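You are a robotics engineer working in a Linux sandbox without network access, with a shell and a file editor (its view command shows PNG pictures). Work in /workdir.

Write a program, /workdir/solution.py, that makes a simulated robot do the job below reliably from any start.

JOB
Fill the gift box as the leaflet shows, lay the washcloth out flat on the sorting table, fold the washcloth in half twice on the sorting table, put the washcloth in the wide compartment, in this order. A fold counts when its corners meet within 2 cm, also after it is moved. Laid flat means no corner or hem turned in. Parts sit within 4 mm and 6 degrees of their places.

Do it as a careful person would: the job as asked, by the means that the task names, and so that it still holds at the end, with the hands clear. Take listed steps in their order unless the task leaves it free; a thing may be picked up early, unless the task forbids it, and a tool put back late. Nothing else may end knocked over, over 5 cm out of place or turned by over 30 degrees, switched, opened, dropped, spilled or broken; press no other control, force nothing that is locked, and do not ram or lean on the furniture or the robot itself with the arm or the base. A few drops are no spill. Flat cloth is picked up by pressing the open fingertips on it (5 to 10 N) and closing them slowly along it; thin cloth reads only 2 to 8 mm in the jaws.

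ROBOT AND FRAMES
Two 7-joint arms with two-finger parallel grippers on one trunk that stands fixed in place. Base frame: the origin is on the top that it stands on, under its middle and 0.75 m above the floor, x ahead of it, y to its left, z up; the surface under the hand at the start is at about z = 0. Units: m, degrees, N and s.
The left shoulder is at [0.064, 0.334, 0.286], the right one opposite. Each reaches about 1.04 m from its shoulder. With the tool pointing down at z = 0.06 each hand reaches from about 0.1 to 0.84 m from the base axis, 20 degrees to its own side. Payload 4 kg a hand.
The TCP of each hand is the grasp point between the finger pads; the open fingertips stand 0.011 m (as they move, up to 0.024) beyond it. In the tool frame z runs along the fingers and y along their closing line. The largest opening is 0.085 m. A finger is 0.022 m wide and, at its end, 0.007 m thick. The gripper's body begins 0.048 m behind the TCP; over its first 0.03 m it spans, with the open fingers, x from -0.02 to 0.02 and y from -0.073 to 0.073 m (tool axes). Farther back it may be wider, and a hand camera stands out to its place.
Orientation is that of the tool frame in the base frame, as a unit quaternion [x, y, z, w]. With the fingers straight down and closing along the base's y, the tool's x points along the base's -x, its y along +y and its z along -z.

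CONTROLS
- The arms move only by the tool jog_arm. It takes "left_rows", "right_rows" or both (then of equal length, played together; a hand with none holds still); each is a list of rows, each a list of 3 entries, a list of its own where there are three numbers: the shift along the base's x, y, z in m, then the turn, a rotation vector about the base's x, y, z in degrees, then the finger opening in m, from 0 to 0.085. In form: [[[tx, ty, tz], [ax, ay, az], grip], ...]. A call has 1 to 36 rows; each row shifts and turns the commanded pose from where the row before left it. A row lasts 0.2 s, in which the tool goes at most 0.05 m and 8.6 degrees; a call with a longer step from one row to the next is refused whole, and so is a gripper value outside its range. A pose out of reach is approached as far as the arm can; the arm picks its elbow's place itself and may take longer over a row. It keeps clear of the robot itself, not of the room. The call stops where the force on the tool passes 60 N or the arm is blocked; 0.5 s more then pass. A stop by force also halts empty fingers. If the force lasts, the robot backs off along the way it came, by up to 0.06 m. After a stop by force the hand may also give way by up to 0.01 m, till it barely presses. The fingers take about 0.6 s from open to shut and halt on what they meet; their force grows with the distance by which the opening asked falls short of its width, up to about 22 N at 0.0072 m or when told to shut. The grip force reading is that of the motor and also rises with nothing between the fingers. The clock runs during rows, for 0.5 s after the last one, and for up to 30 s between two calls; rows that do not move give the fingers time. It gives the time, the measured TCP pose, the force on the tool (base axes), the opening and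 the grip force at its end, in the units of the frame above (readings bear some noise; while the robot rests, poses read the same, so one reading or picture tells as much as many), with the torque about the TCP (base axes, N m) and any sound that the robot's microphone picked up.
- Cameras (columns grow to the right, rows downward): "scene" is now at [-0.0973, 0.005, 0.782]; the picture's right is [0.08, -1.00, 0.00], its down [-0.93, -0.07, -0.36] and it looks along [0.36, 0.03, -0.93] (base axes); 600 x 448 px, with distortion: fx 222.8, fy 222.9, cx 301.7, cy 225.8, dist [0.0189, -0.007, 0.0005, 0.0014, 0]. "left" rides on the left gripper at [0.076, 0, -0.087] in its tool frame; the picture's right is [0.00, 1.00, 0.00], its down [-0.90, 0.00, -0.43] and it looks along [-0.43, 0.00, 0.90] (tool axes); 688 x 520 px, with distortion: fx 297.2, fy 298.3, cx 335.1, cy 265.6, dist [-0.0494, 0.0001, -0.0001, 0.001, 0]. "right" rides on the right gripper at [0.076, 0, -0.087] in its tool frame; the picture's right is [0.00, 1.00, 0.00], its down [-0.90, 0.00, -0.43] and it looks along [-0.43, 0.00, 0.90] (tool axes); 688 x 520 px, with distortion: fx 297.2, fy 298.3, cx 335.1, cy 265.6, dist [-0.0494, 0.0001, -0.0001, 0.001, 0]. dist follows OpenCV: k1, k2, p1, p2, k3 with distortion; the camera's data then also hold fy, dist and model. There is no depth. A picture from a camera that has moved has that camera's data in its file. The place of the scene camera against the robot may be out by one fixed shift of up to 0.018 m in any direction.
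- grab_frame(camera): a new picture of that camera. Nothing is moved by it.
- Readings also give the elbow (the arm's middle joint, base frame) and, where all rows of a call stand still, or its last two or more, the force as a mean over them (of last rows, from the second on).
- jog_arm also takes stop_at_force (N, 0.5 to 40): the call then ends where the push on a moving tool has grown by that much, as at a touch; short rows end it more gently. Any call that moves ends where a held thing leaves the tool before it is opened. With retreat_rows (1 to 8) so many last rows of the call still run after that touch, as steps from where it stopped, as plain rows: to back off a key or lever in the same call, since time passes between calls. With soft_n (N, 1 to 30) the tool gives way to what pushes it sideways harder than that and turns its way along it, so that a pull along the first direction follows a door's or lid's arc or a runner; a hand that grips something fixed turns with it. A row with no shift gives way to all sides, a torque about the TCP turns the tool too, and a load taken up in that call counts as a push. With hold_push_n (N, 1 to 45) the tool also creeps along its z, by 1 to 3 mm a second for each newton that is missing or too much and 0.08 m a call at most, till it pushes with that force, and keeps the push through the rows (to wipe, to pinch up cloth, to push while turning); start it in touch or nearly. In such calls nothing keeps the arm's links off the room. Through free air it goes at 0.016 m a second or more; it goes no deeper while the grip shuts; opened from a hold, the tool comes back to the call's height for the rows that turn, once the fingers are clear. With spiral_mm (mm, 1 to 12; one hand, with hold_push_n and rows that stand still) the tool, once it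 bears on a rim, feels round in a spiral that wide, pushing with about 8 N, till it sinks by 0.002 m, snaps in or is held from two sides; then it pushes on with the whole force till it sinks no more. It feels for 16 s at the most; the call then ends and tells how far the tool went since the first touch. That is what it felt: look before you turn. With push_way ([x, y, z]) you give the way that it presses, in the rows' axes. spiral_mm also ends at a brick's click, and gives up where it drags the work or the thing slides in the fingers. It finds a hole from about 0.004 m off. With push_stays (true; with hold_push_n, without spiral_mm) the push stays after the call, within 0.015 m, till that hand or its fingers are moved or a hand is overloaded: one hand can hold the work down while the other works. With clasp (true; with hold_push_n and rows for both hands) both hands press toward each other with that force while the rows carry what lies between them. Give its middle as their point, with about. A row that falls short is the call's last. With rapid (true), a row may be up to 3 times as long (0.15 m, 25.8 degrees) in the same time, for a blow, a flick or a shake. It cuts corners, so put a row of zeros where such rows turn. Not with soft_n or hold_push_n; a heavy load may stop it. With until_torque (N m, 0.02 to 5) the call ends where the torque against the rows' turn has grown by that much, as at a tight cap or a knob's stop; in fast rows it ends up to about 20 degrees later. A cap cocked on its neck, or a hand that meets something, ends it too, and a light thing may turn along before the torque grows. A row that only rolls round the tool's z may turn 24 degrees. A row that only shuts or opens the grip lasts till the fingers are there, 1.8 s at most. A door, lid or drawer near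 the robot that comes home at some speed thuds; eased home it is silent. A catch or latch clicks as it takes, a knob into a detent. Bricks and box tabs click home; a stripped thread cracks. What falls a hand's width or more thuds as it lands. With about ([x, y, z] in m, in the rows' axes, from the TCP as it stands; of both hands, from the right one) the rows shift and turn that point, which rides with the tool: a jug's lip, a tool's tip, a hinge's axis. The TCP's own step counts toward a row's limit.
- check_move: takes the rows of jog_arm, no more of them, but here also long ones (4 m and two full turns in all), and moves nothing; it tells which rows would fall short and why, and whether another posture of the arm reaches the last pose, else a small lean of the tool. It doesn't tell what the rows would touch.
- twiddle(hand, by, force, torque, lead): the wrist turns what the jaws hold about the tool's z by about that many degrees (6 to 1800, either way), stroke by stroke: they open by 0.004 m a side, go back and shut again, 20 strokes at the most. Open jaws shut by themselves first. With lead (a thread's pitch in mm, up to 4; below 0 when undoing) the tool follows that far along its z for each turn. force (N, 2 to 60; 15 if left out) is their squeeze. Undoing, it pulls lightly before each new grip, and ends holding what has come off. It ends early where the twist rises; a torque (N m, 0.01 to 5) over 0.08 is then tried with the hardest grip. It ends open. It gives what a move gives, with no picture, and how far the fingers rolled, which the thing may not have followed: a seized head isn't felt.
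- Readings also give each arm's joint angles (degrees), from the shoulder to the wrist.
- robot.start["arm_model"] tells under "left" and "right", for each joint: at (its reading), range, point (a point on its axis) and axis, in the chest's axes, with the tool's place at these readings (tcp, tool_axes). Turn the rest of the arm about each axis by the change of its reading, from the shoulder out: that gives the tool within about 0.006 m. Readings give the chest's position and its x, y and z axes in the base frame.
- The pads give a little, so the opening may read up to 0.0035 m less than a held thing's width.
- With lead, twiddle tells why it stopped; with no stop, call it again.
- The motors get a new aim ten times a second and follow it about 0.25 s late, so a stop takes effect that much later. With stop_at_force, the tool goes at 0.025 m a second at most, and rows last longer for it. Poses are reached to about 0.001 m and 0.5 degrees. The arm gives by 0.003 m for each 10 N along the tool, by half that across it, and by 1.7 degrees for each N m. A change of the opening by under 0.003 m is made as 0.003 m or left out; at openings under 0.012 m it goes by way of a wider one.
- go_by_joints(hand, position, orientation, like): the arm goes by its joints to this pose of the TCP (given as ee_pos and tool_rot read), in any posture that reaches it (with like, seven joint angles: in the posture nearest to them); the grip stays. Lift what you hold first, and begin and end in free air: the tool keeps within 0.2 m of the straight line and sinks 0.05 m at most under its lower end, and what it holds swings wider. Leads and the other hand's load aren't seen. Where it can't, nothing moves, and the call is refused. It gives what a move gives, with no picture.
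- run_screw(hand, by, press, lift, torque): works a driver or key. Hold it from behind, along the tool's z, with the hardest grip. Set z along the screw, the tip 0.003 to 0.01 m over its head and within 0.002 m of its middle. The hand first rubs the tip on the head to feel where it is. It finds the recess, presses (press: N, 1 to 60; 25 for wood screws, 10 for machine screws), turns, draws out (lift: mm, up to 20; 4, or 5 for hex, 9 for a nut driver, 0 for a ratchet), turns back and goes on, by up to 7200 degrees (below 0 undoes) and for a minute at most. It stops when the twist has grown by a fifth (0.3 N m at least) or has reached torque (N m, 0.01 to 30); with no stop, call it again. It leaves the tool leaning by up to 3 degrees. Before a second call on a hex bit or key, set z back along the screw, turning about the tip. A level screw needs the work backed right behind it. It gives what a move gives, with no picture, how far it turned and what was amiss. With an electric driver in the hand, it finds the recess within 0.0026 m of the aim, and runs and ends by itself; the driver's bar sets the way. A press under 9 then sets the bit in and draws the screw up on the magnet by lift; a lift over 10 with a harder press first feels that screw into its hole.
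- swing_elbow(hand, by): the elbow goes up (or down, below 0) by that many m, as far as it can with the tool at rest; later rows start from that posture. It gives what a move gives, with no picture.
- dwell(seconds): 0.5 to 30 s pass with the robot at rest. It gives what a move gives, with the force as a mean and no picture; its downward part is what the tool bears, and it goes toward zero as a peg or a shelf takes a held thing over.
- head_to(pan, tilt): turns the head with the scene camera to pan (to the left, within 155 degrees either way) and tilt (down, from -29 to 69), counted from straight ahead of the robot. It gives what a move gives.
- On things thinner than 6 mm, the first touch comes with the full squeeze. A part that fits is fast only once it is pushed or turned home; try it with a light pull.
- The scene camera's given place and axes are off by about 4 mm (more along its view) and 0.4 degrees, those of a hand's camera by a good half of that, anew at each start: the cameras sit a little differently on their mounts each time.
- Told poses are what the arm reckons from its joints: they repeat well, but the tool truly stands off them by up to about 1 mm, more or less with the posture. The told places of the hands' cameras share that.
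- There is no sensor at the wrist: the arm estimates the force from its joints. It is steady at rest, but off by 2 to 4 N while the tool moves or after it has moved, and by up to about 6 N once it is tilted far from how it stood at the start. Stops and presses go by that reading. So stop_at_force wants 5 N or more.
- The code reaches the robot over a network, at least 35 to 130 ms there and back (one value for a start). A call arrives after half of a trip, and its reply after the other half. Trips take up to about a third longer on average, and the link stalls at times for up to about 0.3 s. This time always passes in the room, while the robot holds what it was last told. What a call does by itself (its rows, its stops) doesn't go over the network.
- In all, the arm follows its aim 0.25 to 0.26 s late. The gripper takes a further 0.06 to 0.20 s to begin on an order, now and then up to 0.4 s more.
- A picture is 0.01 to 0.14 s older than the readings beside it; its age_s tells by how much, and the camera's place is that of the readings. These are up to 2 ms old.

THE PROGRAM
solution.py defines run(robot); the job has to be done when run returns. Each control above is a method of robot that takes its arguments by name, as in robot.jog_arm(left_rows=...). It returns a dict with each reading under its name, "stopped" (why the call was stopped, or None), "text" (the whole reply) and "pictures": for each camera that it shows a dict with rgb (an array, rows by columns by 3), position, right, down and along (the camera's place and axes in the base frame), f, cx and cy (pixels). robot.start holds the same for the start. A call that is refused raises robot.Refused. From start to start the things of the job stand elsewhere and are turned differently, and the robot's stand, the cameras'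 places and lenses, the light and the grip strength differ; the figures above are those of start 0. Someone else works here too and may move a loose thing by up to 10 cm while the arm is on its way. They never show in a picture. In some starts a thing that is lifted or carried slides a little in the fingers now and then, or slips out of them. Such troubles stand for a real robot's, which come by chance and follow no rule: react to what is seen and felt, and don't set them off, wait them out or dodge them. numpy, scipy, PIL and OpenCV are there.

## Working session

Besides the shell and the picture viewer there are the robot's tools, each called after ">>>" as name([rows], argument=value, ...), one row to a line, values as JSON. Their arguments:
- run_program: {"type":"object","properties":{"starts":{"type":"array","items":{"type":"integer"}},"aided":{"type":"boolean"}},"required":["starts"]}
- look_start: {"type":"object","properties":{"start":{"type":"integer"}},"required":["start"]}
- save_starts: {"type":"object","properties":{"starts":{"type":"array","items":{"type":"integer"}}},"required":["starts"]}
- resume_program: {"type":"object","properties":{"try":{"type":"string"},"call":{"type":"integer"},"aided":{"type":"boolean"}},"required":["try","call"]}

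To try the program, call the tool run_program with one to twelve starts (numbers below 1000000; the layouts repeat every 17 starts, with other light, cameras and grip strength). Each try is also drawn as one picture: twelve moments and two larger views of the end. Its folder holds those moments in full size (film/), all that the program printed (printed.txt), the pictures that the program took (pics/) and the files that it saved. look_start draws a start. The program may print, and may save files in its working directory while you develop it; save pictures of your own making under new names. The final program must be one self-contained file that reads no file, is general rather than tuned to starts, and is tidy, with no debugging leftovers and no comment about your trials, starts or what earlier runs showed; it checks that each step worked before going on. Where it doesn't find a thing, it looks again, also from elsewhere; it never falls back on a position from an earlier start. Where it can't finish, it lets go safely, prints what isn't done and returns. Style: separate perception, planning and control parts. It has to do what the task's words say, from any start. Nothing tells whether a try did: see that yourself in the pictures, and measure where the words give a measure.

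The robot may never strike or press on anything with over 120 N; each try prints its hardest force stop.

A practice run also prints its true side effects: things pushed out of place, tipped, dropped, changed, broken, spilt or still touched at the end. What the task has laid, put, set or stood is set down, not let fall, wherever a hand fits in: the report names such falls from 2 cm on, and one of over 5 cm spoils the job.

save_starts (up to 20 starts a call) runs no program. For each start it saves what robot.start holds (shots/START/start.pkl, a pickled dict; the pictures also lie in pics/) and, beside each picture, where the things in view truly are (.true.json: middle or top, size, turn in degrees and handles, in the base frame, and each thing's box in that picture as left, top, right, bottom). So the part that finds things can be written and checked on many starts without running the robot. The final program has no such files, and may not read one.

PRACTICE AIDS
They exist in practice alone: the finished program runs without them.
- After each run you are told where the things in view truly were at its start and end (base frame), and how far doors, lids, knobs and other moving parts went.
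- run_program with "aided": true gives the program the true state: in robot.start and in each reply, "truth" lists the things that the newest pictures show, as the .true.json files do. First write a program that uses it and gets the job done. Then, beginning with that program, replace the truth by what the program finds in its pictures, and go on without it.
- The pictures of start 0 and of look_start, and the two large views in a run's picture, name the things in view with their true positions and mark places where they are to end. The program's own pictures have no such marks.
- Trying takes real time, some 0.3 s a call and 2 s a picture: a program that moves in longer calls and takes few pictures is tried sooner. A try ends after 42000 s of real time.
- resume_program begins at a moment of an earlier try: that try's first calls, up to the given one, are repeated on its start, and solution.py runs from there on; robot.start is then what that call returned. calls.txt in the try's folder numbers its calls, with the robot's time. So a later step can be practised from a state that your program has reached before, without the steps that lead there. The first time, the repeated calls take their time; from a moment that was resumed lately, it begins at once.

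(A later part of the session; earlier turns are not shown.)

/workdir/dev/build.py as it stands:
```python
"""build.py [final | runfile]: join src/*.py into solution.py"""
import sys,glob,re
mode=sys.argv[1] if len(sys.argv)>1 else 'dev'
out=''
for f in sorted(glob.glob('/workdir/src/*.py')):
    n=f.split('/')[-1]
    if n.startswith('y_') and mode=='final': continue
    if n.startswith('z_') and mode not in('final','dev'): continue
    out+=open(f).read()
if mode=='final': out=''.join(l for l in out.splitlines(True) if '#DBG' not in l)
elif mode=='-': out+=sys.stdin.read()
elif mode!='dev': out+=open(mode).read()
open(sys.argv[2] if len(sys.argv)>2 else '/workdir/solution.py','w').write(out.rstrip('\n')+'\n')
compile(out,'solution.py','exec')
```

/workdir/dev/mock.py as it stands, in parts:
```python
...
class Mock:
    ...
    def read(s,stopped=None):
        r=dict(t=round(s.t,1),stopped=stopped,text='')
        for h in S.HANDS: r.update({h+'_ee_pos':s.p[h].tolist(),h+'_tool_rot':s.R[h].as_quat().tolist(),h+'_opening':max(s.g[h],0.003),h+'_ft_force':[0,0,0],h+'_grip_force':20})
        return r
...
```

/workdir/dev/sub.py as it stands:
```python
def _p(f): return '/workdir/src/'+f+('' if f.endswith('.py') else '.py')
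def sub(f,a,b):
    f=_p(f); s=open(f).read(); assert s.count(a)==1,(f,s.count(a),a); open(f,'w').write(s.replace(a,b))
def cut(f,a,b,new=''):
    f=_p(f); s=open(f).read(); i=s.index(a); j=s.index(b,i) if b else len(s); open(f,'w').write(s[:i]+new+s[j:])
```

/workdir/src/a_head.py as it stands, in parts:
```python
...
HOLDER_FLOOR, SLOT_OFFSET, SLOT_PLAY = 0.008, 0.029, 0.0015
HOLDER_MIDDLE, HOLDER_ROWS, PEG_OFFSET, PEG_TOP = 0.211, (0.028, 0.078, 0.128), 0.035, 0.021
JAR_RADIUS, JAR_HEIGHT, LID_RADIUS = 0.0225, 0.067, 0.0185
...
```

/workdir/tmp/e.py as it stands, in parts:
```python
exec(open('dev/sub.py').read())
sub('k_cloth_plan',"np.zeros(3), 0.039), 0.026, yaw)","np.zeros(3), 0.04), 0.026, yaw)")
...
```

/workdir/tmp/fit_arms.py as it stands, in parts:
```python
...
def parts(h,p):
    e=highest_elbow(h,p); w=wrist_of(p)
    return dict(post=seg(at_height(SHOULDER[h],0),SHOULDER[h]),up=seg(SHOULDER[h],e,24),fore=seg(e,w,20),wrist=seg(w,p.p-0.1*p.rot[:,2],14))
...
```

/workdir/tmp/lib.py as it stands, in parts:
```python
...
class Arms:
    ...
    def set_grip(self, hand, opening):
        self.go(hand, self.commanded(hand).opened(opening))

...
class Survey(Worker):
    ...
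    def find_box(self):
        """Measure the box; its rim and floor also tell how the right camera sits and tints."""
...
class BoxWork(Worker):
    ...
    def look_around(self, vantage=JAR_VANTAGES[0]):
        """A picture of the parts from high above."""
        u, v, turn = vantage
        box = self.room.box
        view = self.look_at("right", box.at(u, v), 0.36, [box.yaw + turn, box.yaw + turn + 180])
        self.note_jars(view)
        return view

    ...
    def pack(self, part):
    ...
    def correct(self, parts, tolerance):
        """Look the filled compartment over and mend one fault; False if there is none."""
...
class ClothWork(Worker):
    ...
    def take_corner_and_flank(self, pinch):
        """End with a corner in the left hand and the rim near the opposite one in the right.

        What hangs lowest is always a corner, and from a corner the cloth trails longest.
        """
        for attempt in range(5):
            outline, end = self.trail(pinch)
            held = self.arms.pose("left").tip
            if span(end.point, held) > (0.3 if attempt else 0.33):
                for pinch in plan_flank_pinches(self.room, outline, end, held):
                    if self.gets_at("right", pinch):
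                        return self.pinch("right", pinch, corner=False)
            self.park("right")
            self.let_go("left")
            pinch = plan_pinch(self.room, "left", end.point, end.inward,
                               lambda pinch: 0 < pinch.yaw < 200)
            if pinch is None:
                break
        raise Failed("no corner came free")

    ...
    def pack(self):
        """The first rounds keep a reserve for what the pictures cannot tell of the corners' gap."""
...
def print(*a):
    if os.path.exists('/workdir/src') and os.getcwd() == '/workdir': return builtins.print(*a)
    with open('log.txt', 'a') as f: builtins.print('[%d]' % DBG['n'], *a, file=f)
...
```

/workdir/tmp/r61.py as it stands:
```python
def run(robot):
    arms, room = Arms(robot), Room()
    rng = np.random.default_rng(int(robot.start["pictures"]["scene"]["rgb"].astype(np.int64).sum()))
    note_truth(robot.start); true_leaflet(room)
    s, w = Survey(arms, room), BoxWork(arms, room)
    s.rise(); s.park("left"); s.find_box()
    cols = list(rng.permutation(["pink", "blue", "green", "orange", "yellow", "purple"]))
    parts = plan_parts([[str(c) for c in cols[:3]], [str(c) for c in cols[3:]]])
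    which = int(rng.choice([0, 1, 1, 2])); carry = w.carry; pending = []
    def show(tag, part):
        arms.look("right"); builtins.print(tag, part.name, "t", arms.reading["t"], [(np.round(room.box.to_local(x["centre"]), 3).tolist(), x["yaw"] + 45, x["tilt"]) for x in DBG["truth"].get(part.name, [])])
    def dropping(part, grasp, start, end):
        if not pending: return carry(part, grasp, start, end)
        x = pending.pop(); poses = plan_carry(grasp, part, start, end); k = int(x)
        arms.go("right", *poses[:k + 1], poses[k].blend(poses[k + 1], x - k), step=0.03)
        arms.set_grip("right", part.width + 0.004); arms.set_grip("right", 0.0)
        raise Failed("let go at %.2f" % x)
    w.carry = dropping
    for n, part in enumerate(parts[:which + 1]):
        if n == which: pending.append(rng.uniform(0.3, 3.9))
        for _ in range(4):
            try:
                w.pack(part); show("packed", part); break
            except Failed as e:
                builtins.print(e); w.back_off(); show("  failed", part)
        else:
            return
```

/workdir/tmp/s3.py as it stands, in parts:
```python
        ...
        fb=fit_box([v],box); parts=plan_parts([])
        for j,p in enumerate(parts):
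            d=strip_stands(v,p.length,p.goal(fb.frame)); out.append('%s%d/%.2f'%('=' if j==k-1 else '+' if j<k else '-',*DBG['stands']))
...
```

View /workdir/tmp/a.png

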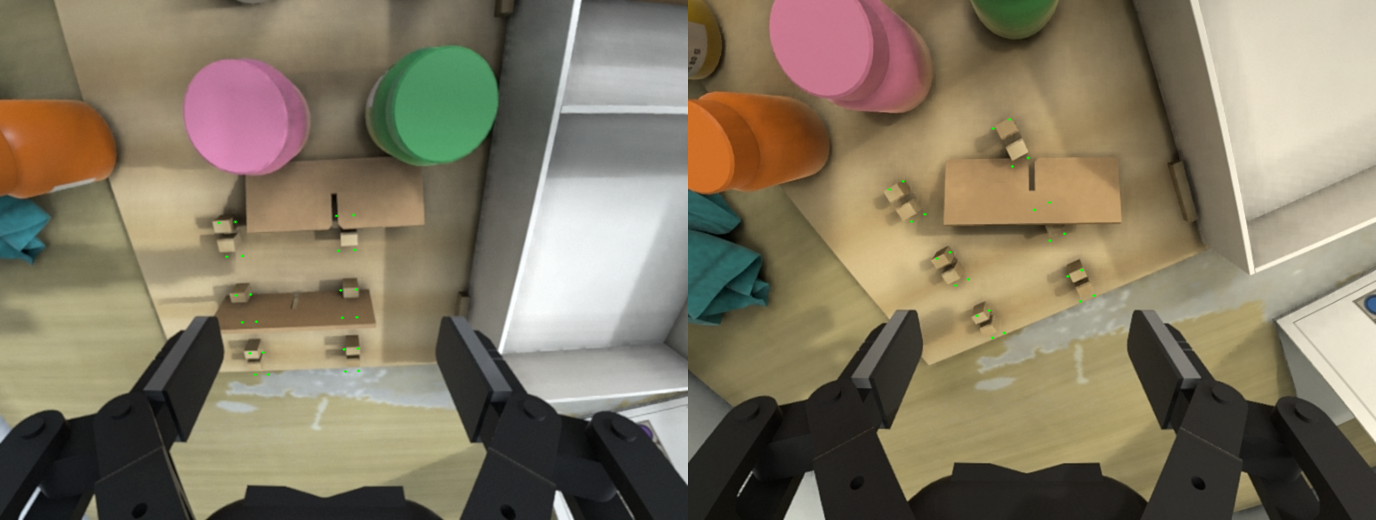

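```bash
cd /workdir && python3 - <<'EOF'
exec(open('dev/sub.py').read())
sub('a_head','0.211, (0.028, 0.078, 0.128)','0.212, (0.026, 0.076, 0.126)')
s=open('tmp/r61.py').read().replace('enumerate(parts[:which + 1])','enumerate(parts[:3] if which else parts[:1])').replace('range(4)','range(5)').replace('s.find_box()','s.find_box(); w.look_around()')
open('tmp/r61.py','w').write(s)
EOF
cat tmp/r61.py | python3 dev/build.py -
```

```text
(no output)
```

>>> run_program(starts=[1032,1021,1033,1034,1024,1035,1026,1027,1028,1029,1030,1036], aided=true)

```text
start 1032: the program ran to its end; ended at 223 s after 123 calls; force stops 0; side effects: none; picture: runs/172_start1032/film.png
truly, at the start (base frame, m): long strip middle [0.566, -0.481, 0.028], turned -45.0 degrees; short strip middle [0.495, -0.551, 0.028], turned -45.0 degrees; short strip middle [0.531, -0.516, 0.028], turned -45.0 degrees; pink jar middle [0.453, -0.597, 0.04], turned -7.0 degrees; yellow jar middle [0.444, -0.74, 0.04], turned 160.0 degrees; green jar middle [0.4, -0.544, 0.04], turned -32.0 degrees; purple jar middle [0.347, -0.598, 0.04], turned -107.0 degrees; orange jar middle [0.507, -0.65, 0.04], turned 18.0 degrees; blue jar middle [0.4, -0.651, 0.04], turned -82.0 degrees; washcloth middle [0.127, -0.142, 0.024], its own corners [[0.15, -0.178, 0.003], [0.137, -0.063, 0.009], [0.148, -0.159, 0.062], [0.085, -0.244, 0.003]], 25% lying open; sorting table top [0.362, -0.189, 0.0], turned -45.0 degrees; wide compartment top [0.365, -0.381, 0.01], turned -45.0 degrees; gift leaflet middle [0.398, -0.046, 0.133], turned -53.0 degrees; gift box middle [0.328, -0.419, 0.031], turned -45.0 degrees
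truly, at the end (base frame, m): long strip middle [0.267, -0.481, 0.03], turned -45.0 degrees; short strip middle [0.287, -0.501, 0.03], turned 45.0 degrees; short strip middle [0.246, -0.461, 0.03], turned -135.0 degrees; pink jar middle [0.454, -0.597, 0.04], turned -7.0 degrees; yellow jar middle [0.444, -0.74, 0.04], turned 160.0 degrees; green jar middle [0.4, -0.544, 0.04], turned -32.0 degrees; purple jar middle [0.347, -0.598, 0.04], turned -107.0 degrees; orange jar middle [0.507, -0.65, 0.04], turned 18.0 degrees; blue jar middle [0.4, -0.651, 0.04], turned -82.0 degrees; washcloth middle [0.127, -0.142, 0.024], its own corners [[0.15, -0.178, 0.003], [0.137, -0.063, 0.009], [0.148, -0.159, 0.062], [0.085, -0.244, 0.003]], 25% lying open; sorting table top [0.362, -0.189, 0.0], turned -45.0 degrees; wide compartment top [0.366, -0.381, 0.01], turned -45.0 degrees; gift box middle [0.328, -0.419, 0.031], turned -45.0 degrees; gift board middle [0.407, -0.498, 0.01], turned -45.0 degrees; gift leaflet middle [0.398, -0.046, 0.133], turned -53.0 degrees
packed long strip t 67.9 [([0.001, -0.087, 0.03], 0.0, 0)]
let go at 3.78
  failed short strip t 95.6 [([0.02, -0.084, 0.052], -91.0, 90), ([0.212, 0.074, 0.028], 0.0, 0)]
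packed short strip t 182.8 [([0.212, 0.125, 0.028], 180.0, 0), ([-0.028, -0.087, 0.03], -90.0, 0)]
packed short strip t 222.9 [([0.029, -0.087, 0.03], 90.0, 0), ([-0.028, -0.088, 0.03], -90.0, 1)]

start 1021: the program ran to its end; ended at 293 s after 139 calls; force stops 0; side effects: none; picture: runs/172_start1021/film.png
truly, at the start (base frame, m): long strip middle [0.566, -0.481, 0.028], turned -45.0 degrees; short strip middle [0.495, -0.551, 0.028], turned -45.0 degrees; short strip middle [0.531, -0.516, 0.028], turned -45.0 degrees; pink jar middle [0.453, -0.597, 0.04], turned -7.0 degrees; yellow jar middle [0.435, -0.718, 0.04], turned 44.0 degrees; green jar middle [0.4, -0.544, 0.04], turned -32.0 degrees; purple jar middle [0.347, -0.598, 0.04], turned -107.0 degrees; orange jar middle [0.539, -0.65, 0.04], turned -29.0 degrees; blue jar middle [0.4, -0.651, 0.04], turned -82.0 degrees; washcloth middle [0.146, -0.147, 0.02], its own corners [[0.178, -0.186, 0.003], [0.157, -0.073, 0.005], [0.041, -0.063, 0.007], [0.15, -0.263, 0.003]], 34% lying open; sorting table top [0.362, -0.189, 0.0], turned -45.0 degrees; wide compartment top [0.365, -0.381, 0.01], turned -45.0 degrees; gift board middle [0.407, -0.498, 0.01], turned -45.0 degrees; gift leaflet middle [0.466, -0.08, 0.133], turned -48.0 degrees; gift box middle [0.328, -0.419, 0.031], turned -45.0 degrees; teal t-shirt middle [0.607, -0.788, 0.037], its own corners (two of the hem, then the upper outer ends) [[0.662, -0.845, 0.002], [0.603, -0.801, 0.001], [0.638, -0.688, 0.001], [0.586, -0.885, 0.001]], the middle of its top edge [0.557, -0.72, 0.005], 19% lying open
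truly, at the end (base frame, m): long strip middle [0.265, -0.483, 0.03], turned -45.0 degrees; short strip middle [0.244, -0.462, 0.03], turned -135.0 degrees; short strip middle [0.286, -0.504, 0.03], turned -135.0 degrees; pink jar middle [0.453, -0.598, 0.04], turned -7.0 degrees; yellow jar middle [0.435, -0.718, 0.04], turned 44.0 degrees; green jar middle [0.4, -0.545, 0.04], turned -32.0 degrees; purple jar middle [0.346, -0.598, 0.04], turned -107.0 degrees; orange jar middle [0.539, -0.651, 0.04], turned -29.0 degrees; blue jar middle [0.399, -0.651, 0.04], turned -82.0 degrees; washcloth middle [0.146, -0.147, 0.02], its own corners [[0.178, -0.186, 0.003], [0.157, -0.073, 0.005], [0.041, -0.063, 0.007], [0.15, -0.263, 0.003]], 34% lying open; sorting table top [0.362, -0.189, 0.0], turned -45.0 degrees; wide compartment top [0.364, -0.383, 0.01], turned -45.0 degrees; gift box middle [0.327, -0.421, 0.031], turned -45.0 degrees; gift board middle [0.406, -0.499, 0.01], turned -45.0 degrees; gift leaflet middle [0.466, -0.08, 0.133], turned -48.0 degrees
packed long strip t 73.2 [([0.001, -0.087, 0.03], 0.0, 0)]
packed short strip t 104.7 [([-0.03, -0.087, 0.03], -90.0, 0), ([0.211, 0.076, 0.028], 0.0, 0)]
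let go at 3.11
  failed short strip t 126.6 [([-0.03, -0.087, 0.03], -90.0, 0), ([0.11, -0.017, 0.026], -90.0, 0)]
something is in the fingers' way
  failed short strip t 189.8 [([-0.03, -0.087, 0.03], -90.0, 0), ([0.11, -0.017, 0.026], -90.0, 0)]
packed short strip t 292.3 [([-0.03, -0.087, 0.03], -90.0, 1), ([0.029, -0.087, 0.03], -90.0, 0)]

start 1033: the program ran to its end; ended at 531 s after 228 calls; force stops 0; side effects: none; picture: runs/172_start1033/film.png
truly, at the start (base frame, m): long strip middle [0.566, -0.481, 0.028], turned -45.0 degrees; short strip middle [0.495, -0.551, 0.028], turned -45.0 degrees; short strip middle [0.531, -0.516, 0.028], turned -45.0 degrees; pink jar middle [0.453, -0.597, 0.04], turned -7.0 degrees; yellow jar middle [0.463, -0.733, 0.04], turned 175.0 degrees; green jar middle [0.4, -0.544, 0.04], turned -32.0 degrees; purple jar middle [0.347, -0.598, 0.04], turned -107.0 degrees; orange jar middle [0.507, -0.65, 0.04], turned 18.0 degrees; blue jar middle [0.4, -0.651, 0.04], turned -82.0 degrees; washcloth middle [0.051, -0.156, 0.02], its own corners [[0.089, -0.192, 0.003], [0.041, -0.083, 0.004], [-0.072, -0.096, 0.009], [0.063, -0.267, 0.003]], 34% lying open; sorting table top [0.362, -0.189, 0.0], turned -45.0 degrees; wide compartment top [0.365, -0.381, 0.01], turned -45.0 degrees; gift leaflet middle [0.384, -0.025, 0.133], turned -39.0 degrees; gift board middle [0.407, -0.498, 0.01], turned -45.0 degrees; gift box middle [0.328, -0.419, 0.031], turned -45.0 degrees
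truly, at the end (base frame, m): long strip middle [0.266, -0.482, 0.03], turned -45.0 degrees; short strip middle [0.245, -0.462, 0.03], turned -134.0 degrees; short strip middle [0.378, -0.515, 0.023], turned -135.0 degrees; pink jar middle [0.453, -0.597, 0.04], turned -7.0 degrees; yellow jar middle [0.463, -0.733, 0.04], turned 175.0 degrees; green jar middle [0.4, -0.544, 0.04], turned -32.0 degrees; purple jar middle [0.347, -0.598, 0.04], turned -107.0 degrees; orange jar middle [0.507, -0.65, 0.04], turned 18.0 degrees; blue jar middle [0.4, -0.651, 0.04], turned -82.0 degrees; washcloth middle [0.051, -0.156, 0.02], its own corners [[0.089, -0.192, 0.003], [0.041, -0.083, 0.004], [-0.072, -0.096, 0.009], [0.063, -0.267, 0.003]], 34% lying open; sorting table top [0.362, -0.189, 0.0], turned -45.0 degrees; wide compartment top [0.365, -0.382, 0.01], turned -45.0 degrees; teal t-shirt middle [0.607, -0.788, 0.037], its own corners (two of the hem, then the upper outer ends) [[0.662, -0.845, 0.002], [0.603, -0.801, 0.001], [0.638, -0.688, 0.001], [0.586, -0.885, 0.001]], the middle of its top edge [0.557, -0.72, 0.005], 19% lying open; gift leaflet middle [0.384, -0.025, 0.133], turned -39.0 degrees; gift board middle [0.407, -0.498, 0.01], turned -45.0 degrees; gift box middle [0.327, -0.42, 0.031], turned -45.0 degrees
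packed long strip t 70.6 [([-0.0, -0.087, 0.03], 0.0, 0)]
packed short strip t 103.3 [([-0.028, -0.087, 0.03], -89.0, 0), ([0.213, 0.073, 0.028], 0.0, 0)]
let go at 3.32
  failed short strip t 126.7 [([-0.029, -0.088, 0.03], -89.0, 0), ([0.103, -0.033, 0.023], -90.0, 39)]
the short strip is not in sight
  failed short strip t 230.3 [([-0.029, -0.088, 0.03], -89.0, 0), ([0.103, -0.033, 0.023], -90.0, 39)]
the short strip is not in sight
  failed short strip t 335.2 [([-0.029, -0.088, 0.03], -89.0, 0), ([0.103, -0.033, 0.023], -90.0, 39)]
the short strip is not in sight
  failed short strip t 427.6 [([-0.029, -0.088, 0.03], -89.0, 0), ([0.103, -0.033, 0.023], -90.0, 39)]
the short strip is not in sight
  failed short strip t 530.4 [([-0.029, -0.088, 0.03], -89.0, 0), ([0.103, -0.033, 0.023], -90.0, 39)]

start 1034: the program ran to its end; ended at 142 s after 70 calls; force stops 0; side effects: none; picture: runs/172_start1034/film.png
truly, at the start (base frame, m): long strip middle [0.566, -0.481, 0.028], turned -45.0 degrees; short strip middle [0.495, -0.551, 0.028], turned -45.0 degrees; short strip middle [0.531, -0.516, 0.028], turned -45.0 degrees; pink jar middle [0.443, -0.591, 0.04], turned -44.0 degrees; yellow jar middle [0.465, -0.754, 0.037], turned -105.0 degrees; green jar middle [0.388, -0.539, 0.04], turned 53.0 degrees; purple jar middle [0.347, -0.598, 0.04], turned -107.0 degrees; orange jar middle [0.507, -0.65, 0.04], turned 18.0 degrees; blue jar middle [0.4, -0.651, 0.04], turned -82.0 degrees; washcloth middle [0.119, -0.148, 0.022], its own corners [[0.148, -0.187, 0.003], [0.133, -0.07, 0.007], [0.044, -0.151, 0.035], [0.115, -0.256, 0.003]], 30% lying open; sorting table top [0.362, -0.189, 0.0], turned -45.0 degrees; wide compartment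 top [0.365, -0.381, 0.01], turned -45.0 degrees; gift leaflet middle [0.446, -0.11, 0.133], turned -56.0 degrees; gift box middle [0.328, -0.419, 0.031], turned -45.0 degrees; gift board middle [0.407, -0.498, 0.01], turned -45.0 degrees
truly, at the end (base frame, m): long strip middle [0.266, -0.481, 0.03], turned -45.0 degrees; short strip middle [0.495, -0.551, 0.028], turned -45.0 degrees; short strip middle [0.53, -0.516, 0.028], turned -45.0 degrees; pink jar middle [0.443, -0.591, 0.04], turned -44.0 degrees; green jar middle [0.388, -0.539, 0.04], turned 53.0 degrees; purple jar middle [0.347, -0.598, 0.04], turned -108.0 degrees; orange jar middle [0.506, -0.65, 0.04], turned 17.0 degrees; blue jar middle [0.4, -0.651, 0.04], turned -83.0 degrees; washcloth middle [0.119, -0.148, 0.022], its own corners [[0.148, -0.187, 0.003], [0.133, -0.07, 0.007], [0.044, -0.151, 0.035], [0.115, -0.256, 0.003]], 30% lying open; sorting table top [0.362, -0.189, 0.0], turned -45.0 degrees; wide compartment top [0.366, -0.381, 0.01], turned -45.0 degrees; gift box middle [0.328, -0.419, 0.031], turned -45.0 degrees; gift board middle [0.407, -0.498, 0.01], turned -45.0 degrees; gift leaflet middle [0.446, -0.11, 0.133], turned -56.0 degrees
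let go at 0.38
  failed long strip t 48.7 [([0.21, 0.125, 0.028], 0.0, 0)]
packed long strip t 141.8 [([0.0, -0.088, 0.03], 0.0, 0)]

start 1024: the program ran to its end; ended at 480 s after 212 calls; force stops 0; side effects: none; picture: runs/172_start1024/film.png
truly, at the start (base frame, m): long strip middle [0.495, -0.481, 0.028], turned -45.0 degrees; short strip middle [0.424, -0.551, 0.028], turned -45.0 degrees; short strip middle [0.46, -0.516, 0.028], turned -45.0 degrees; pink jar middle [0.383, -0.597, 0.04], turned -7.0 degrees; yellow jar middle [0.382, -0.704, 0.04], turned -57.0 degrees; green jar middle [0.33, -0.544, 0.04], turned -32.0 degrees; purple jar middle [0.255, -0.609, 0.04], turned -39.0 degrees; orange jar middle [0.436, -0.65, 0.04], turned 18.0 degrees; blue jar middle [0.329, -0.651, 0.04], turned -82.0 degrees; washcloth middle [0.009, -0.158, 0.021], its own corners [[0.045, -0.189, 0.003], [-0.006, -0.085, 0.007], [-0.056, -0.184, 0.033], [0.035, -0.26, 0.003]], 28% lying open; sorting table top [0.292, -0.189, 0.0], turned -45.0 degrees; wide compartment top [0.295, -0.381, 0.01], turned -45.0 degrees; gift leaflet middle [0.394, -0.052, 0.133], turned -59.0 degrees; teal t-shirt middle [0.536, -0.788, 0.037], its own corners (two of the hem, then the upper outer ends) [[0.592, -0.845, 0.002], [0.532, -0.801, 0.001], [0.567, -0.688, 0.001], [0.515, -0.885, 0.001]], the middle of its top edge [0.486, -0.72, 0.005], 19% lying open; gift board middle [0.336, -0.498, 0.01], turned -45.0 degrees
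truly, at the end (base frame, m): long strip middle [0.196, -0.479, 0.03], turned -45.0 degrees; short strip middle [0.175, -0.459, 0.03], turned 45.0 degrees; short strip middle [0.317, -0.507, 0.026], turned -135.0 degrees; pink jar middle [0.383, -0.597, 0.04], turned -7.0 degrees; yellow jar middle [0.382, -0.704, 0.04], turned -57.0 degrees; green jar middle [0.33, -0.544, 0.04], turned -32.0 degrees; purple jar middle [0.255, -0.609, 0.04], turned -39.0 degrees; orange jar middle [0.436, -0.65, 0.04], turned 18.0 degrees; blue jar middle [0.329, -0.651, 0.04], turned -82.0 degrees; washcloth middle [0.009, -0.158, 0.021], its own corners [[0.045, -0.189, 0.003], [-0.006, -0.085, 0.007], [-0.056, -0.184, 0.033], [0.035, -0.26, 0.003]], 28% lying open; sorting table top [0.292, -0.189, 0.0], turned -45.0 degrees; wide compartment top [0.296, -0.38, 0.01], turned -45.0 degrees; gift board middle [0.336, -0.498, 0.01], turned -45.0 degrees; gift box middle [0.258, -0.418, 0.031], turned -45.0 degrees; gift leaflet middle [0.394, -0.052, 0.133], turned -59.0 degrees; teal t-shirt middle [0.536, -0.788, 0.037], its own corners (two of the hem, then the upper outer ends) [[0.592, -0.845, 0.002], [0.532, -0.801, 0.001], [0.567, -0.688, 0.001], [0.515, -0.885, 0.001]], the middle of its top edge [0.486, -0.72, 0.005], 19% lying open
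packed long strip t 66.4 [([0.001, -0.088, 0.03], 0.0, 0)]
packed short strip t 100.6 [([-0.029, -0.088, 0.03], 90.0, 0), ([0.213, 0.073, 0.028], 0.0, 0)]
let go at 3.16
  failed short strip t 121.4 [([-0.029, -0.088, 0.03], 90.0, 0), ([0.106, -0.022, 0.026], -90.0, 0)]
the short strip is not in sight
  failed short strip t 247.5 [([-0.029, -0.088, 0.03], 90.0, 0), ([0.106, -0.022, 0.026], -90.0, 0)]
no room to take the short strip
  failed short strip t 309.4 [([-0.029, -0.088, 0.03], 90.0, 0), ([0.106, -0.022, 0.026], -90.0, 0)]
the short strip is not in sight
  failed short strip t 394.1 [([-0.029, -0.088, 0.03], 90.0, 0), ([0.106, -0.022, 0.026], -90.0, 0)]
no room to take the short strip
  failed short strip t 479.8 [([-0.029, -0.088, 0.03], 90.0, 0), ([0.106, -0.022, 0.026], -90.0, 0)]

start 1035: the program ran to its end; ended at 240 s after 121 calls; force stops 0; side effects: none; picture: runs/172_start1035/film.png
truly, at the start (base frame, m): long strip middle [0.566, -0.481, 0.028], turned -45.0 degrees; short strip middle [0.495, -0.551, 0.028], turned -45.0 degrees; short strip middle [0.531, -0.516, 0.028], turned -45.0 degrees; pink jar middle [0.453, -0.597, 0.04], turned -7.0 degrees; yellow jar middle [0.468, -0.726, 0.04], turned 151.0 degrees; green jar middle [0.4, -0.544, 0.04], turned -32.0 degrees; purple jar middle [0.347, -0.598, 0.04], turned -107.0 degrees; orange jar middle [0.507, -0.65, 0.04], turned 18.0 degrees; blue jar middle [0.4, -0.651, 0.04], turned -82.0 degrees; washcloth middle [0.074, -0.16, 0.022], its own corners [[0.108, -0.195, 0.003], [0.073, -0.082, 0.006], [0.002, -0.173, 0.032], [0.076, -0.266, 0.003]], 29% lying open; sorting table top [0.362, -0.189, 0.0], turned -45.0 degrees; wide compartment top [0.365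, -0.381, 0.01], turned -45.0 degrees; gift leaflet middle [0.462, -0.073, 0.133], turned -45.0 degrees; gift board middle [0.407, -0.498, 0.01], turned -45.0 degrees; teal t-shirt middle [0.607, -0.788, 0.037], its own corners (two of the hem, then the upper outer ends) [[0.662, -0.845, 0.002], [0.603, -0.801, 0.001], [0.638, -0.688, 0.001], [0.586, -0.885, 0.001]], the middle of its top edge [0.557, -0.72, 0.005], 19% lying open; gift box middle [0.328, -0.419, 0.031], turned -45.0 degrees
truly, at the end (base frame, m): long strip middle [0.266, -0.479, 0.03], turned -45.0 degrees; short strip middle [0.245, -0.458, 0.03], turned -135.0 degrees; short strip middle [0.286, -0.499, 0.03], turned 45.0 degrees; pink jar middle [0.453, -0.597, 0.04], turned -7.0 degrees; yellow jar middle [0.468, -0.726, 0.04], turned 151.0 degrees; green jar middle [0.4, -0.544, 0.04], turned -32.0 degrees; purple jar middle [0.347, -0.598, 0.04], turned -107.0 degrees; orange jar middle [0.506, -0.65, 0.04], turned 18.0 degrees; blue jar middle [0.4, -0.651, 0.04], turned -82.0 degrees; washcloth middle [0.074, -0.16, 0.022], its own corners [[0.108, -0.195, 0.003], [0.073, -0.082, 0.006], [0.002, -0.173, 0.032], [0.076, -0.266, 0.003]], 29% lying open; sorting table top [0.362, -0.189, 0.0], turned -45.0 degrees; wide compartment top [0.365, -0.379, 0.01], turned -45.0 degrees; gift box middle [0.327, -0.417, 0.031], turned -45.0 degrees; gift board middle [0.407, -0.498, 0.01], turned -45.0 degrees; gift leaflet middle [0.462, -0.073, 0.133], turned -45.0 degrees
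packed long strip t 69.3 [([0.0, -0.087, 0.03], 0.0, 0)]
packed short strip t 101.2 [([-0.029, -0.088, 0.03], -90.0, 0), ([0.213, 0.075, 0.028], 0.0, 0)]
let go at 2.84
  failed short strip t 123.2 [([-0.029, -0.088, 0.03], -90.0, 0), ([0.117, 0.012, 0.037], -126.0, 63)]
it is not in the fingers
  failed short strip t 148.1 [([-0.03, -0.088, 0.03], -90.0, 0), ([0.122, 0.015, 0.026], -130.0, 0)]
packed short strip t 239.5 [([-0.029, -0.088, 0.03], -90.0, 0), ([0.029, -0.088, 0.03], 90.0, 0)]

start 1026: the program ran to its end; ended at 235 s after 121 calls; force stops 0; side effects: none; picture: runs/172_start1026/film.png
truly, at the start (base frame, m): long strip middle [0.566, -0.481, 0.028], turned -45.0 degrees; short strip middle [0.495, -0.551, 0.028], turned -45.0 degrees; short strip middle [0.531, -0.516, 0.028], turned -45.0 degrees; pink jar middle [0.453, -0.597, 0.04], turned -7.0 degrees; yellow jar middle [0.468, -0.716, 0.04], turned 130.0 degrees; green jar middle [0.4, -0.544, 0.04], turned -32.0 degrees; purple jar middle [0.347, -0.598, 0.04], turned -107.0 degrees; orange jar middle [0.507, -0.65, 0.04], turned 18.0 degrees; blue jar middle [0.4, -0.651, 0.04], turned -82.0 degrees; washcloth middle [0.132, -0.18, 0.022], its own corners [[0.159, -0.218, 0.003], [0.134, -0.101, 0.007], [0.063, -0.196, 0.032], [0.135, -0.285, 0.003]], 27% lying open; sorting table top [0.362, -0.189, 0.0], turned -45.0 degrees; wide compartment top [0.365, -0.381, 0.01], turned -45.0 degrees; gift leaflet middle [0.423, -0.079, 0.133], turned -38.0 degrees; gift box middle [0.328, -0.419, 0.031], turned -45.0 degrees; gift board middle [0.407, -0.498, 0.01], turned -45.0 degrees
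truly, at the end (base frame, m): long strip middle [0.267, -0.481, 0.03], turned -45.0 degrees; short strip middle [0.246, -0.461, 0.03], turned -136.0 degrees; short strip middle [0.287, -0.502, 0.03], turned -136.0 degrees; pink jar middle [0.454, -0.597, 0.04], turned -7.0 degrees; yellow jar middle [0.468, -0.716, 0.04], turned 130.0 degrees; green jar middle [0.4, -0.544, 0.04], turned -32.0 degrees; purple jar middle [0.347, -0.598, 0.04], turned -108.0 degrees; orange jar middle [0.507, -0.65, 0.04], turned 18.0 degrees; blue jar middle [0.4, -0.651, 0.04], turned -82.0 degrees; washcloth middle [0.132, -0.18, 0.022], its own corners [[0.159, -0.218, 0.003], [0.134, -0.101, 0.007], [0.063, -0.196, 0.032], [0.135, -0.285, 0.003]], 27% lying open; sorting table top [0.362, -0.189, 0.0], turned -45.0 degrees; wide compartment top [0.366, -0.382, 0.01], turned -45.0 degrees; gift box middle [0.328, -0.42, 0.031], turned -45.0 degrees; gift board middle [0.407, -0.498, 0.01], turned -45.0 degrees; gift leaflet middle [0.423, -0.079, 0.133], turned -38.0 degrees
packed long strip t 68.3 [([-0.0, -0.088, 0.03], 0.0, 0)]
packed short strip t 100.5 [([-0.03, -0.088, 0.03], -91.0, 0), ([0.21, 0.078, 0.028], 0.0, 0)]
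let go at 1.84
  failed short strip t 121.6 [([-0.03, -0.088, 0.03], -91.0, 0), ([0.175, 0.057, 0.019], -27.0, 56)]
it is not in the fingers
  failed short strip t 149.5 [([-0.03, -0.088, 0.03], -91.0, 0), ([0.176, 0.056, 0.026], -27.0, 0)]
packed short strip t 235.1 [([-0.03, -0.087, 0.03], -91.0, 0), ([0.028, -0.087, 0.03], -91.0, 0)]

start 1027: the program ran to its end; ended at 214 s after 99 calls; force stops 0; side effects: none; picture: runs/172_start1027/film.png
truly, at the start (base frame, m): long strip middle [0.566, -0.481, 0.028], turned -45.0 degrees; short strip middle [0.495, -0.551, 0.028], turned -45.0 degrees; short strip middle [0.531, -0.516, 0.028], turned -45.0 degrees; pink jar middle [0.453, -0.597, 0.04], turned -7.0 degrees; yellow jar middle [0.448, -0.744, 0.04], turned 92.0 degrees; green jar middle [0.4, -0.544, 0.04], turned -32.0 degrees; purple jar middle [0.347, -0.598, 0.04], turned -107.0 degrees; orange jar middle [0.52, -0.681, 0.04], turned 13.0 degrees; blue jar middle [0.4, -0.651, 0.04], turned -82.0 degrees; washcloth middle [0.102, -0.163, 0.021], its own corners [[0.138, -0.197, 0.003], [0.088, -0.089, 0.007], [0.032, -0.189, 0.031], [0.129, -0.264, 0.003]], 28% lying open; sorting table top [0.362, -0.189, 0.0], turned -45.0 degrees; wide compartment top [0.365, -0.381, 0.01], turned -45.0 degrees; gift leaflet middle [0.497, -0.071, 0.133], turned -33.0 degrees; gift board middle [0.407, -0.498, 0.01], turned -45.0 degrees; gift box middle [0.328, -0.419, 0.031], turned -45.0 degrees; teal t-shirt middle [0.607, -0.788, 0.037], its own corners (two of the hem, then the upper outer ends) [[0.662, -0.845, 0.002], [0.603, -0.801, 0.001], [0.638, -0.688, 0.001], [0.586, -0.885, 0.001]], the middle of its top edge [0.557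, -0.72, 0.005], 19% lying open
truly, at the end (base frame, m): long strip middle [0.266, -0.482, 0.03], turned -45.0 degrees; short strip middle [0.495, -0.551, 0.028], turned -45.0 degrees; short strip middle [0.529, -0.517, 0.028], turned -45.0 degrees; green jar middle [0.4, -0.544, 0.04], turned -32.0 degrees; purple jar middle [0.347, -0.598, 0.04], turned -107.0 degrees; washcloth middle [0.102, -0.163, 0.021], its own corners [[0.138, -0.197, 0.003], [0.088, -0.089, 0.007], [0.032, -0.189, 0.031], [0.129, -0.264, 0.003]], 28% lying open; sorting table top [0.362, -0.189, 0.0], turned -45.0 degrees; wide compartment top [0.366, -0.382, 0.01], turned -45.0 degrees; gift box middle [0.328, -0.42, 0.031], turned -45.0 degrees; gift board middle [0.407, -0.498, 0.01], turned -45.0 degrees; gift leaflet middle [0.497, -0.071, 0.133], turned -33.0 degrees
let go at 1.60
  failed long strip t 52.3 [([0.18, 0.094, 0.03], 0.0, 3)]
something is in the fingers' way
  failed long strip t 123.9 [([0.18, 0.094, 0.03], 0.0, 3)]
packed long strip t 213.1 [([0.0, -0.087, 0.03], 0.0, 0)]

start 1028: the program ran to its end; ended at 638 s after 271 calls; force stops 0; side effects: none; picture: runs/172_start1028/film.png
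truly, at the start (base frame, m): long strip middle [0.566, -0.481, 0.028], turned -45.0 degrees; short strip middle [0.495, -0.551, 0.028], turned -45.0 degrees; short strip middle [0.531, -0.516, 0.028], turned -45.0 degrees; pink jar middle [0.453, -0.597, 0.04], turned -7.0 degrees; yellow jar middle [0.453, -0.704, 0.04], turned -57.0 degrees; green jar middle [0.4, -0.544, 0.04], turned -32.0 degrees; purple jar middle [0.347, -0.598, 0.04], turned -107.0 degrees; orange jar middle [0.507, -0.65, 0.04], turned 18.0 degrees; blue jar middle [0.4, -0.651, 0.04], turned -82.0 degrees; washcloth middle [0.035, -0.143, 0.021], its own corners [[0.072, -0.173, 0.003], [0.021, -0.069, 0.006], [-0.032, -0.168, 0.031], [0.06, -0.244, 0.003]], 29% lying open; sorting table top [0.362, -0.189, 0.0], turned -45.0 degrees; wide compartment top [0.365, -0.381, 0.01], turned -45.0 degrees; gift leaflet middle [0.406, -0.056, 0.133], turned -34.0 degrees; gift board middle [0.407, -0.498, 0.01], turned -45.0 degrees; gift box middle [0.328, -0.419, 0.031], turned -45.0 degrees
truly, at the end (base frame, m): long strip middle [0.273, -0.488, 0.03], turned -46.0 degrees; short strip middle [0.377, -0.516, 0.026], turned -132.0 degrees; short strip middle [0.253, -0.467, 0.03], turned -138.0 degrees; pink jar middle [0.458, -0.605, 0.04], turned -8.0 degrees; yellow jar middle [0.455, -0.712, 0.04], turned -58.0 degrees; green jar middle [0.409, -0.581, 0.04], turned -35.0 degrees; purple jar middle [0.351, -0.604, 0.04], turned -108.0 degrees; orange jar middle [0.51, -0.658, 0.04], turned 17.0 degrees; blue jar middle [0.403, -0.658, 0.04], turned -83.0 degrees; washcloth middle [0.035, -0.143, 0.021], its own corners [[0.072, -0.173, 0.003], [0.021, -0.069, 0.006], [-0.032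, -0.168, 0.031], [0.06, -0.244, 0.003]], 29% lying open; sorting table top [0.362, -0.189, 0.0], turned -45.0 degrees; wide compartment top [0.374, -0.389, 0.01], turned -46.0 degrees; teal t-shirt middle [0.607, -0.788, 0.037], its own corners (two of the hem, then the upper outer ends) [[0.662, -0.845, 0.002], [0.603, -0.801, 0.001], [0.638, -0.688, 0.001], [0.586, -0.885, 0.001]], the middle of its top edge [0.557, -0.72, 0.005], 19% lying open; gift board middle [0.412, -0.506, 0.01], turned -46.0 degrees; gift leaflet middle [0.406, -0.056, 0.133], turned -34.0 degrees; gift box middle [0.335, -0.427, 0.031], turned -46.0 degrees
packed long strip t 69.4 [([0.0, -0.087, 0.03], 0.0, 0)]
let go at 3.02
  failed short strip t 89.7 [([0.102, -0.033, 0.023], -90.0, 36), ([0.211, 0.075, 0.028], 0.0, 0)]
packed short strip t 175.3 [([0.102, -0.032, 0.023], -90.0, 38), ([-0.028, -0.086, 0.03], -90.0, 0)]
the short strip is not in sight
  failed short strip t 282.8 [([0.102, -0.032, 0.023], -90.0, 38), ([-0.028, -0.086, 0.03], -90.0, 0)]
it is not in the fingers
  failed short strip t 322.5 [([0.103, -0.032, 0.026], -87.0, 0), ([-0.019, -0.085, 0.03], -93.0, 0)]
the short strip is not in sight
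  failed short strip t 420.5 [([0.103, -0.032, 0.026], -87.0, 0), ([-0.019, -0.085, 0.03], -93.0, 0)]
the short strip is not in sight
  failed short strip t 537.1 [([0.103, -0.032, 0.026], -87.0, 0), ([-0.019, -0.085, 0.03], -93.0, 0)]
the short strip is not in sight
  failed short strip t 637.7 [([0.103, -0.032, 0.026], -87.0, 0), ([-0.019, -0.085, 0.03], -93.0, 0)]

start 1029: the program ran to its end; ended at 418 s after 208 calls; force stops 0; side effects: none; picture: runs/172_start1029/film.png
truly, at the start (base frame, m): long strip middle [0.566, -0.481, 0.028], turned -45.0 degrees; short strip middle [0.495, -0.551, 0.028], turned -45.0 degrees; short strip middle [0.531, -0.516, 0.028], turned -45.0 degrees; pink jar middle [0.453, -0.597, 0.04], turned -7.0 degrees; yellow jar middle [0.484, -0.734, 0.038], turned 150.0 degrees; green jar middle [0.4, -0.544, 0.04], turned -32.0 degrees; purple jar middle [0.347, -0.598, 0.04], turned -107.0 degrees; orange jar middle [0.507, -0.65, 0.04], turned 18.0 degrees; blue jar middle [0.4, -0.651, 0.04], turned -82.0 degrees; washcloth middle [0.15, -0.12, 0.019], its own corners [[0.178, -0.162, 0.003], [0.169, -0.047, 0.003], [0.058, -0.013, 0.023], [0.115, -0.224, 0.003]], 36% lying open; sorting table top [0.362, -0.189, 0.0], turned -45.0 degrees; wide compartment top [0.365, -0.381, 0.01], turned -45.0 degrees; gift leaflet middle [0.383, -0.046, 0.133], turned -49.0 degrees; gift board middle [0.407, -0.498, 0.01], turned -45.0 degrees
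truly, at the end (base frame, m): long strip middle [0.265, -0.482, 0.03], turned -45.0 degrees; short strip middle [0.472, -0.556, 0.031], turned -54.0 degrees; short strip middle [0.245, -0.461, 0.03], turned -135.0 degrees; pink jar middle [0.453, -0.598, 0.04], turned -8.0 degrees; yellow jar middle [0.484, -0.734, 0.038], turned 150.0 degrees; green jar middle [0.4, -0.544, 0.04], turned -33.0 degrees; purple jar middle [0.347, -0.598, 0.04], turned -108.0 degrees; orange jar middle [0.454, -0.678, 0.04], turned 17.0 degrees; blue jar middle [0.4, -0.651, 0.04], turned -83.0 degrees; washcloth middle [0.15, -0.12, 0.019], its own corners [[0.178, -0.162, 0.003], [0.169, -0.047, 0.003], [0.058, -0.013, 0.023], [0.115, -0.224, 0.003]], 36% lying open; sorting table top [0.362, -0.189, 0.0], turned -45.0 degrees; wide compartment top [0.365, -0.382, 0.01], turned -45.0 degrees; teal t-shirt middle [0.607, -0.788, 0.037], its own corners (two of the hem, then the upper outer ends) [[0.662, -0.845, 0.002], [0.603, -0.801, 0.001], [0.638, -0.688, 0.001], [0.586, -0.885, 0.001]], the middle of its top edge [0.557, -0.72, 0.005], 19% lying open; gift board middle [0.407, -0.499, 0.01], turned -45.0 degrees; gift leaflet middle [0.383, -0.046, 0.133], turned -49.0 degrees; gift box middle [0.327, -0.42, 0.031], turned -45.0 degrees
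packed long strip t 73.5 [([-0.001, -0.087, 0.03], 0.0, 0)]
let go at 1.15
  failed short strip t 91.5 [([0.198, 0.006, 0.031], -9.0, 55), ([0.21, 0.075, 0.028], 0.0, 0)]
packed short strip t 138.1 [([0.198, 0.007, 0.031], -9.0, 55), ([-0.029, -0.086, 0.03], -90.0, 0)]
the short strip is not in sight
  failed short strip t 201.1 [([0.198, 0.007, 0.031], -9.0, 55), ([-0.029, -0.086, 0.03], -90.0, 0)]
the short strip is not in sight
  failed short strip t 264.8 [([0.198, 0.007, 0.031], -9.0, 55), ([-0.029, -0.086, 0.03], -90.0, 0)]
the short strip is not in sight
  failed short strip t 315.8 [([0.198, 0.007, 0.031], -9.0, 55), ([-0.029, -0.086, 0.03], -90.0, 0)]
the short strip is not in sight
  failed short strip t 366.1 [([0.198, 0.007, 0.031], -9.0, 55), ([-0.029, -0.086, 0.03], -90.0, 0)]
the short strip is not in sight
  failed short strip t 417.8 [([0.198, 0.007, 0.031], -9.0, 55), ([-0.029, -0.086, 0.03], -90.0, 0)]

start 1030: the program ran to its end; ended at 222 s after 122 calls; force stops 0; side effects: none; picture: runs/172_start1030/film.png
truly, at the start (base frame, m): long strip middle [0.566, -0.481, 0.028], turned -45.0 degrees; short strip middle [0.495, -0.551, 0.028], turned -45.0 degrees; short strip middle [0.531, -0.516, 0.028], turned -45.0 degrees; pink jar middle [0.453, -0.597, 0.04], turned -7.0 degrees; yellow jar middle [0.43, -0.751, 0.037], turned -131.0 degrees; green jar middle [0.401, -0.532, 0.04], turned 62.0 degrees; purple jar middle [0.347, -0.598, 0.04], turned -107.0 degrees; orange jar middle [0.525, -0.646, 0.04], turned -172.0 degrees; blue jar middle [0.4, -0.651, 0.04], turned -82.0 degrees; washcloth middle [0.131, -0.104, 0.022], its own corners [[0.163, -0.136, 0.003], [0.133, -0.027, 0.007], [0.06, -0.112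, 0.032], [0.133, -0.212, 0.003]], 28% lying open; sorting table top [0.362, -0.189, 0.0], turned -45.0 degrees; wide compartment top [0.365, -0.381, 0.01], turned -45.0 degrees; gift leaflet middle [0.436, -0.08, 0.133], turned -58.0 degrees; gift board middle [0.407, -0.498, 0.01], turned -45.0 degrees
truly, at the end (base frame, m): long strip middle [0.268, -0.48, 0.03], turned -45.0 degrees; short strip middle [0.247, -0.46, 0.03], turned -135.0 degrees; short strip middle [0.288, -0.501, 0.03], turned 45.0 degrees; pink jar middle [0.454, -0.597, 0.04], turned -7.0 degrees; yellow jar middle [0.43, -0.751, 0.037], turned -131.0 degrees; green jar middle [0.401, -0.532, 0.04], turned 62.0 degrees; purple jar middle [0.347, -0.598, 0.04], turned -107.0 degrees; orange jar middle [0.525, -0.646, 0.04], turned -172.0 degrees; blue jar middle [0.4, -0.651, 0.04], turned -82.0 degrees; washcloth middle [0.131, -0.104, 0.022], its own corners [[0.163, -0.136, 0.003], [0.133, -0.027, 0.007], [0.06, -0.112, 0.032], [0.133, -0.212, 0.003]], 28% lying open; sorting table top [0.362, -0.189, 0.0], turned -45.0 degrees; wide compartment top [0.367, -0.38, 0.01], turned -45.0 degrees; gift box middle [0.329, -0.418, 0.031], turned -45.0 degrees; gift board middle [0.407, -0.498, 0.01], turned -45.0 degrees; gift leaflet middle [0.436, -0.08, 0.133], turned -58.0 degrees
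packed long strip t 68.8 [([0.001, -0.087, 0.03], 0.0, 0)]
packed short strip t 101.9 [([-0.027, -0.087, 0.03], -90.0, 0), ([0.213, 0.073, 0.028], 0.0, 0)]
let go at 3.74
  failed short strip t 132.2 [([-0.028, -0.088, 0.03], -90.0, 0), ([0.075, -0.073, 0.058], -90.0, 90)]
packed short strip t 221.5 [([-0.028, -0.088, 0.03], -90.0, 0), ([0.03, -0.088, 0.03], 90.0, 0)]

start 1036: the program ran to its end; ended at 392 s after 168 calls; force stops 0; side effects: none; picture: runs/172_start1036/film.png
truly, at the start (base frame, m): long strip middle [0.566, -0.481, 0.028], turned -45.0 degrees; short strip middle [0.495, -0.551, 0.028], turned -45.0 degrees; short strip middle [0.531, -0.516, 0.028], turned -45.0 degrees; pink jar middle [0.453, -0.597, 0.04], turned -7.0 degrees; yellow jar middle [0.442, -0.737, 0.04], turned -15.0 degrees; green jar middle [0.4, -0.544, 0.04], turned -32.0 degrees; purple jar middle [0.333, -0.623, 0.04], turned -76.0 degrees; orange jar middle [0.54, -0.656, 0.04], turned 41.0 degrees; blue jar middle [0.386, -0.677, 0.04], turned 130.0 degrees; washcloth middle [0.128, -0.146, 0.021], its own corners [[0.155, -0.189, 0.003], [0.143, -0.074, 0.003], [0.061, -0.136, 0.031], [0.096, -0.255, 0.003]], 29% lying open; sorting table top [0.362, -0.189, 0.0], turned -45.0 degrees; wide compartment top [0.365, -0.381, 0.01], turned -45.0 degrees; gift leaflet middle [0.407, -0.04, 0.133], turned -58.0 degrees; gift board middle [0.407, -0.498, 0.01], turned -45.0 degrees; gift box middle [0.328, -0.419, 0.031], turned -45.0 degrees; teal t-shirt middle [0.607, -0.788, 0.037], its own corners (two of the hem, then the upper outer ends) [[0.662, -0.845, 0.002], [0.603, -0.801, 0.001], [0.638, -0.688, 0.001], [0.586, -0.885, 0.001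]], the middle of its top edge [0.557, -0.72, 0.005], 19% lying open
truly, at the end (base frame, m): long strip middle [0.308, -0.467, 0.055], turned -43.0 degrees; short strip middle [0.492, -0.554, 0.028], turned -43.0 degrees; short strip middle [0.526, -0.518, 0.028], turned -43.0 degrees; pink jar middle [0.452, -0.601, 0.04], turned -6.0 degrees; yellow jar middle [0.443, -0.741, 0.04], turned -14.0 degrees; green jar middle [0.397, -0.55, 0.04], turned -31.0 degrees; purple jar middle [0.332, -0.63, 0.04], turned -75.0 degrees; orange jar middle [0.54, -0.658, 0.04], turned 42.0 degrees; blue jar middle [0.387, -0.683, 0.04], turned 131.0 degrees; washcloth middle [0.128, -0.146, 0.021], its own corners [[0.155, -0.189, 0.003], [0.143, -0.074, 0.003], [0.061, -0.136, 0.031], [0.096, -0.255, 0.003]], 29% lying open; sorting table top [0.362, -0.189, 0.0], turned -45.0 degrees; wide compartment top [0.357, -0.388, 0.01], turned -43.0 degrees; gift board middle [0.402, -0.504, 0.01], turned -43.0 degrees; teal t-shirt middle [0.607, -0.788, 0.037], its own corners (two of the hem, then the upper outer ends) [[0.662, -0.845, 0.002], [0.603, -0.801, 0.001], [0.638, -0.688, 0.001], [0.586, -0.885, 0.001]], the middle of its top edge [0.557, -0.72, 0.005], 19% lying open; gift box middle [0.32, -0.427, 0.031], turned -43.0 degrees; gift leaflet middle [0.407, -0.04, 0.133], turned -58.0 degrees
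let go at 3.69
  failed long strip t 58.3 [([0.026, -0.049, 0.05], 10.0, 55)]
it is not in the fingers
  failed long strip t 85.8 [([0.02, -0.047, 0.055], 2.0, 18)]
the long strip is not in sight
  failed long strip t 188.6 [([0.02, -0.047, 0.055], 2.0, 18)]
the long strip is not in sight
  failed long strip t 292.8 [([0.02, -0.047, 0.055], 2.0, 18)]
the long strip is not in sight
  failed long strip t 391.7 [([0.02, -0.047, 0.055], 2.0, 18)]
```

```bash
cd /workdir && python3 - <<'EOF'
s=open('tmp/r61.py').read()
s=s.replace('enumerate(parts[:3] if which else parts[:1])','enumerate(parts)').replace('if n == which: pending.append(rng.uniform(0.3, 3.9))','if n in which: pending.append(rng.uniform(0.3, 3.9))').replace('int(rng.choice([0, 1, 1, 2]))','rng.choice([3, 4, 5, 6, 7, 8], 3, replace=False)').replace('range(5)','range(4)')
s=s.replace('w.pack(part); show("packed", part); break','w.pack(part); n in which and builtins.print("packed"); break').replace('arms.set_grip("right", part.width + 0.004); arms.set_grip("right", 0.0)','arms.set_grip("right", part.width + 0.004)').replace('builtins.print(e)','builtins.print(str(e)[:70])')
s+='''    builtins.print("mended", [w.correct(parts, 0.003) for _ in range(2)])
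'''
open('tmp/r62.py','w').write(s)
EOF
cat tmp/r62.py | python3 dev/build.py -
```

```text
(no output)
```

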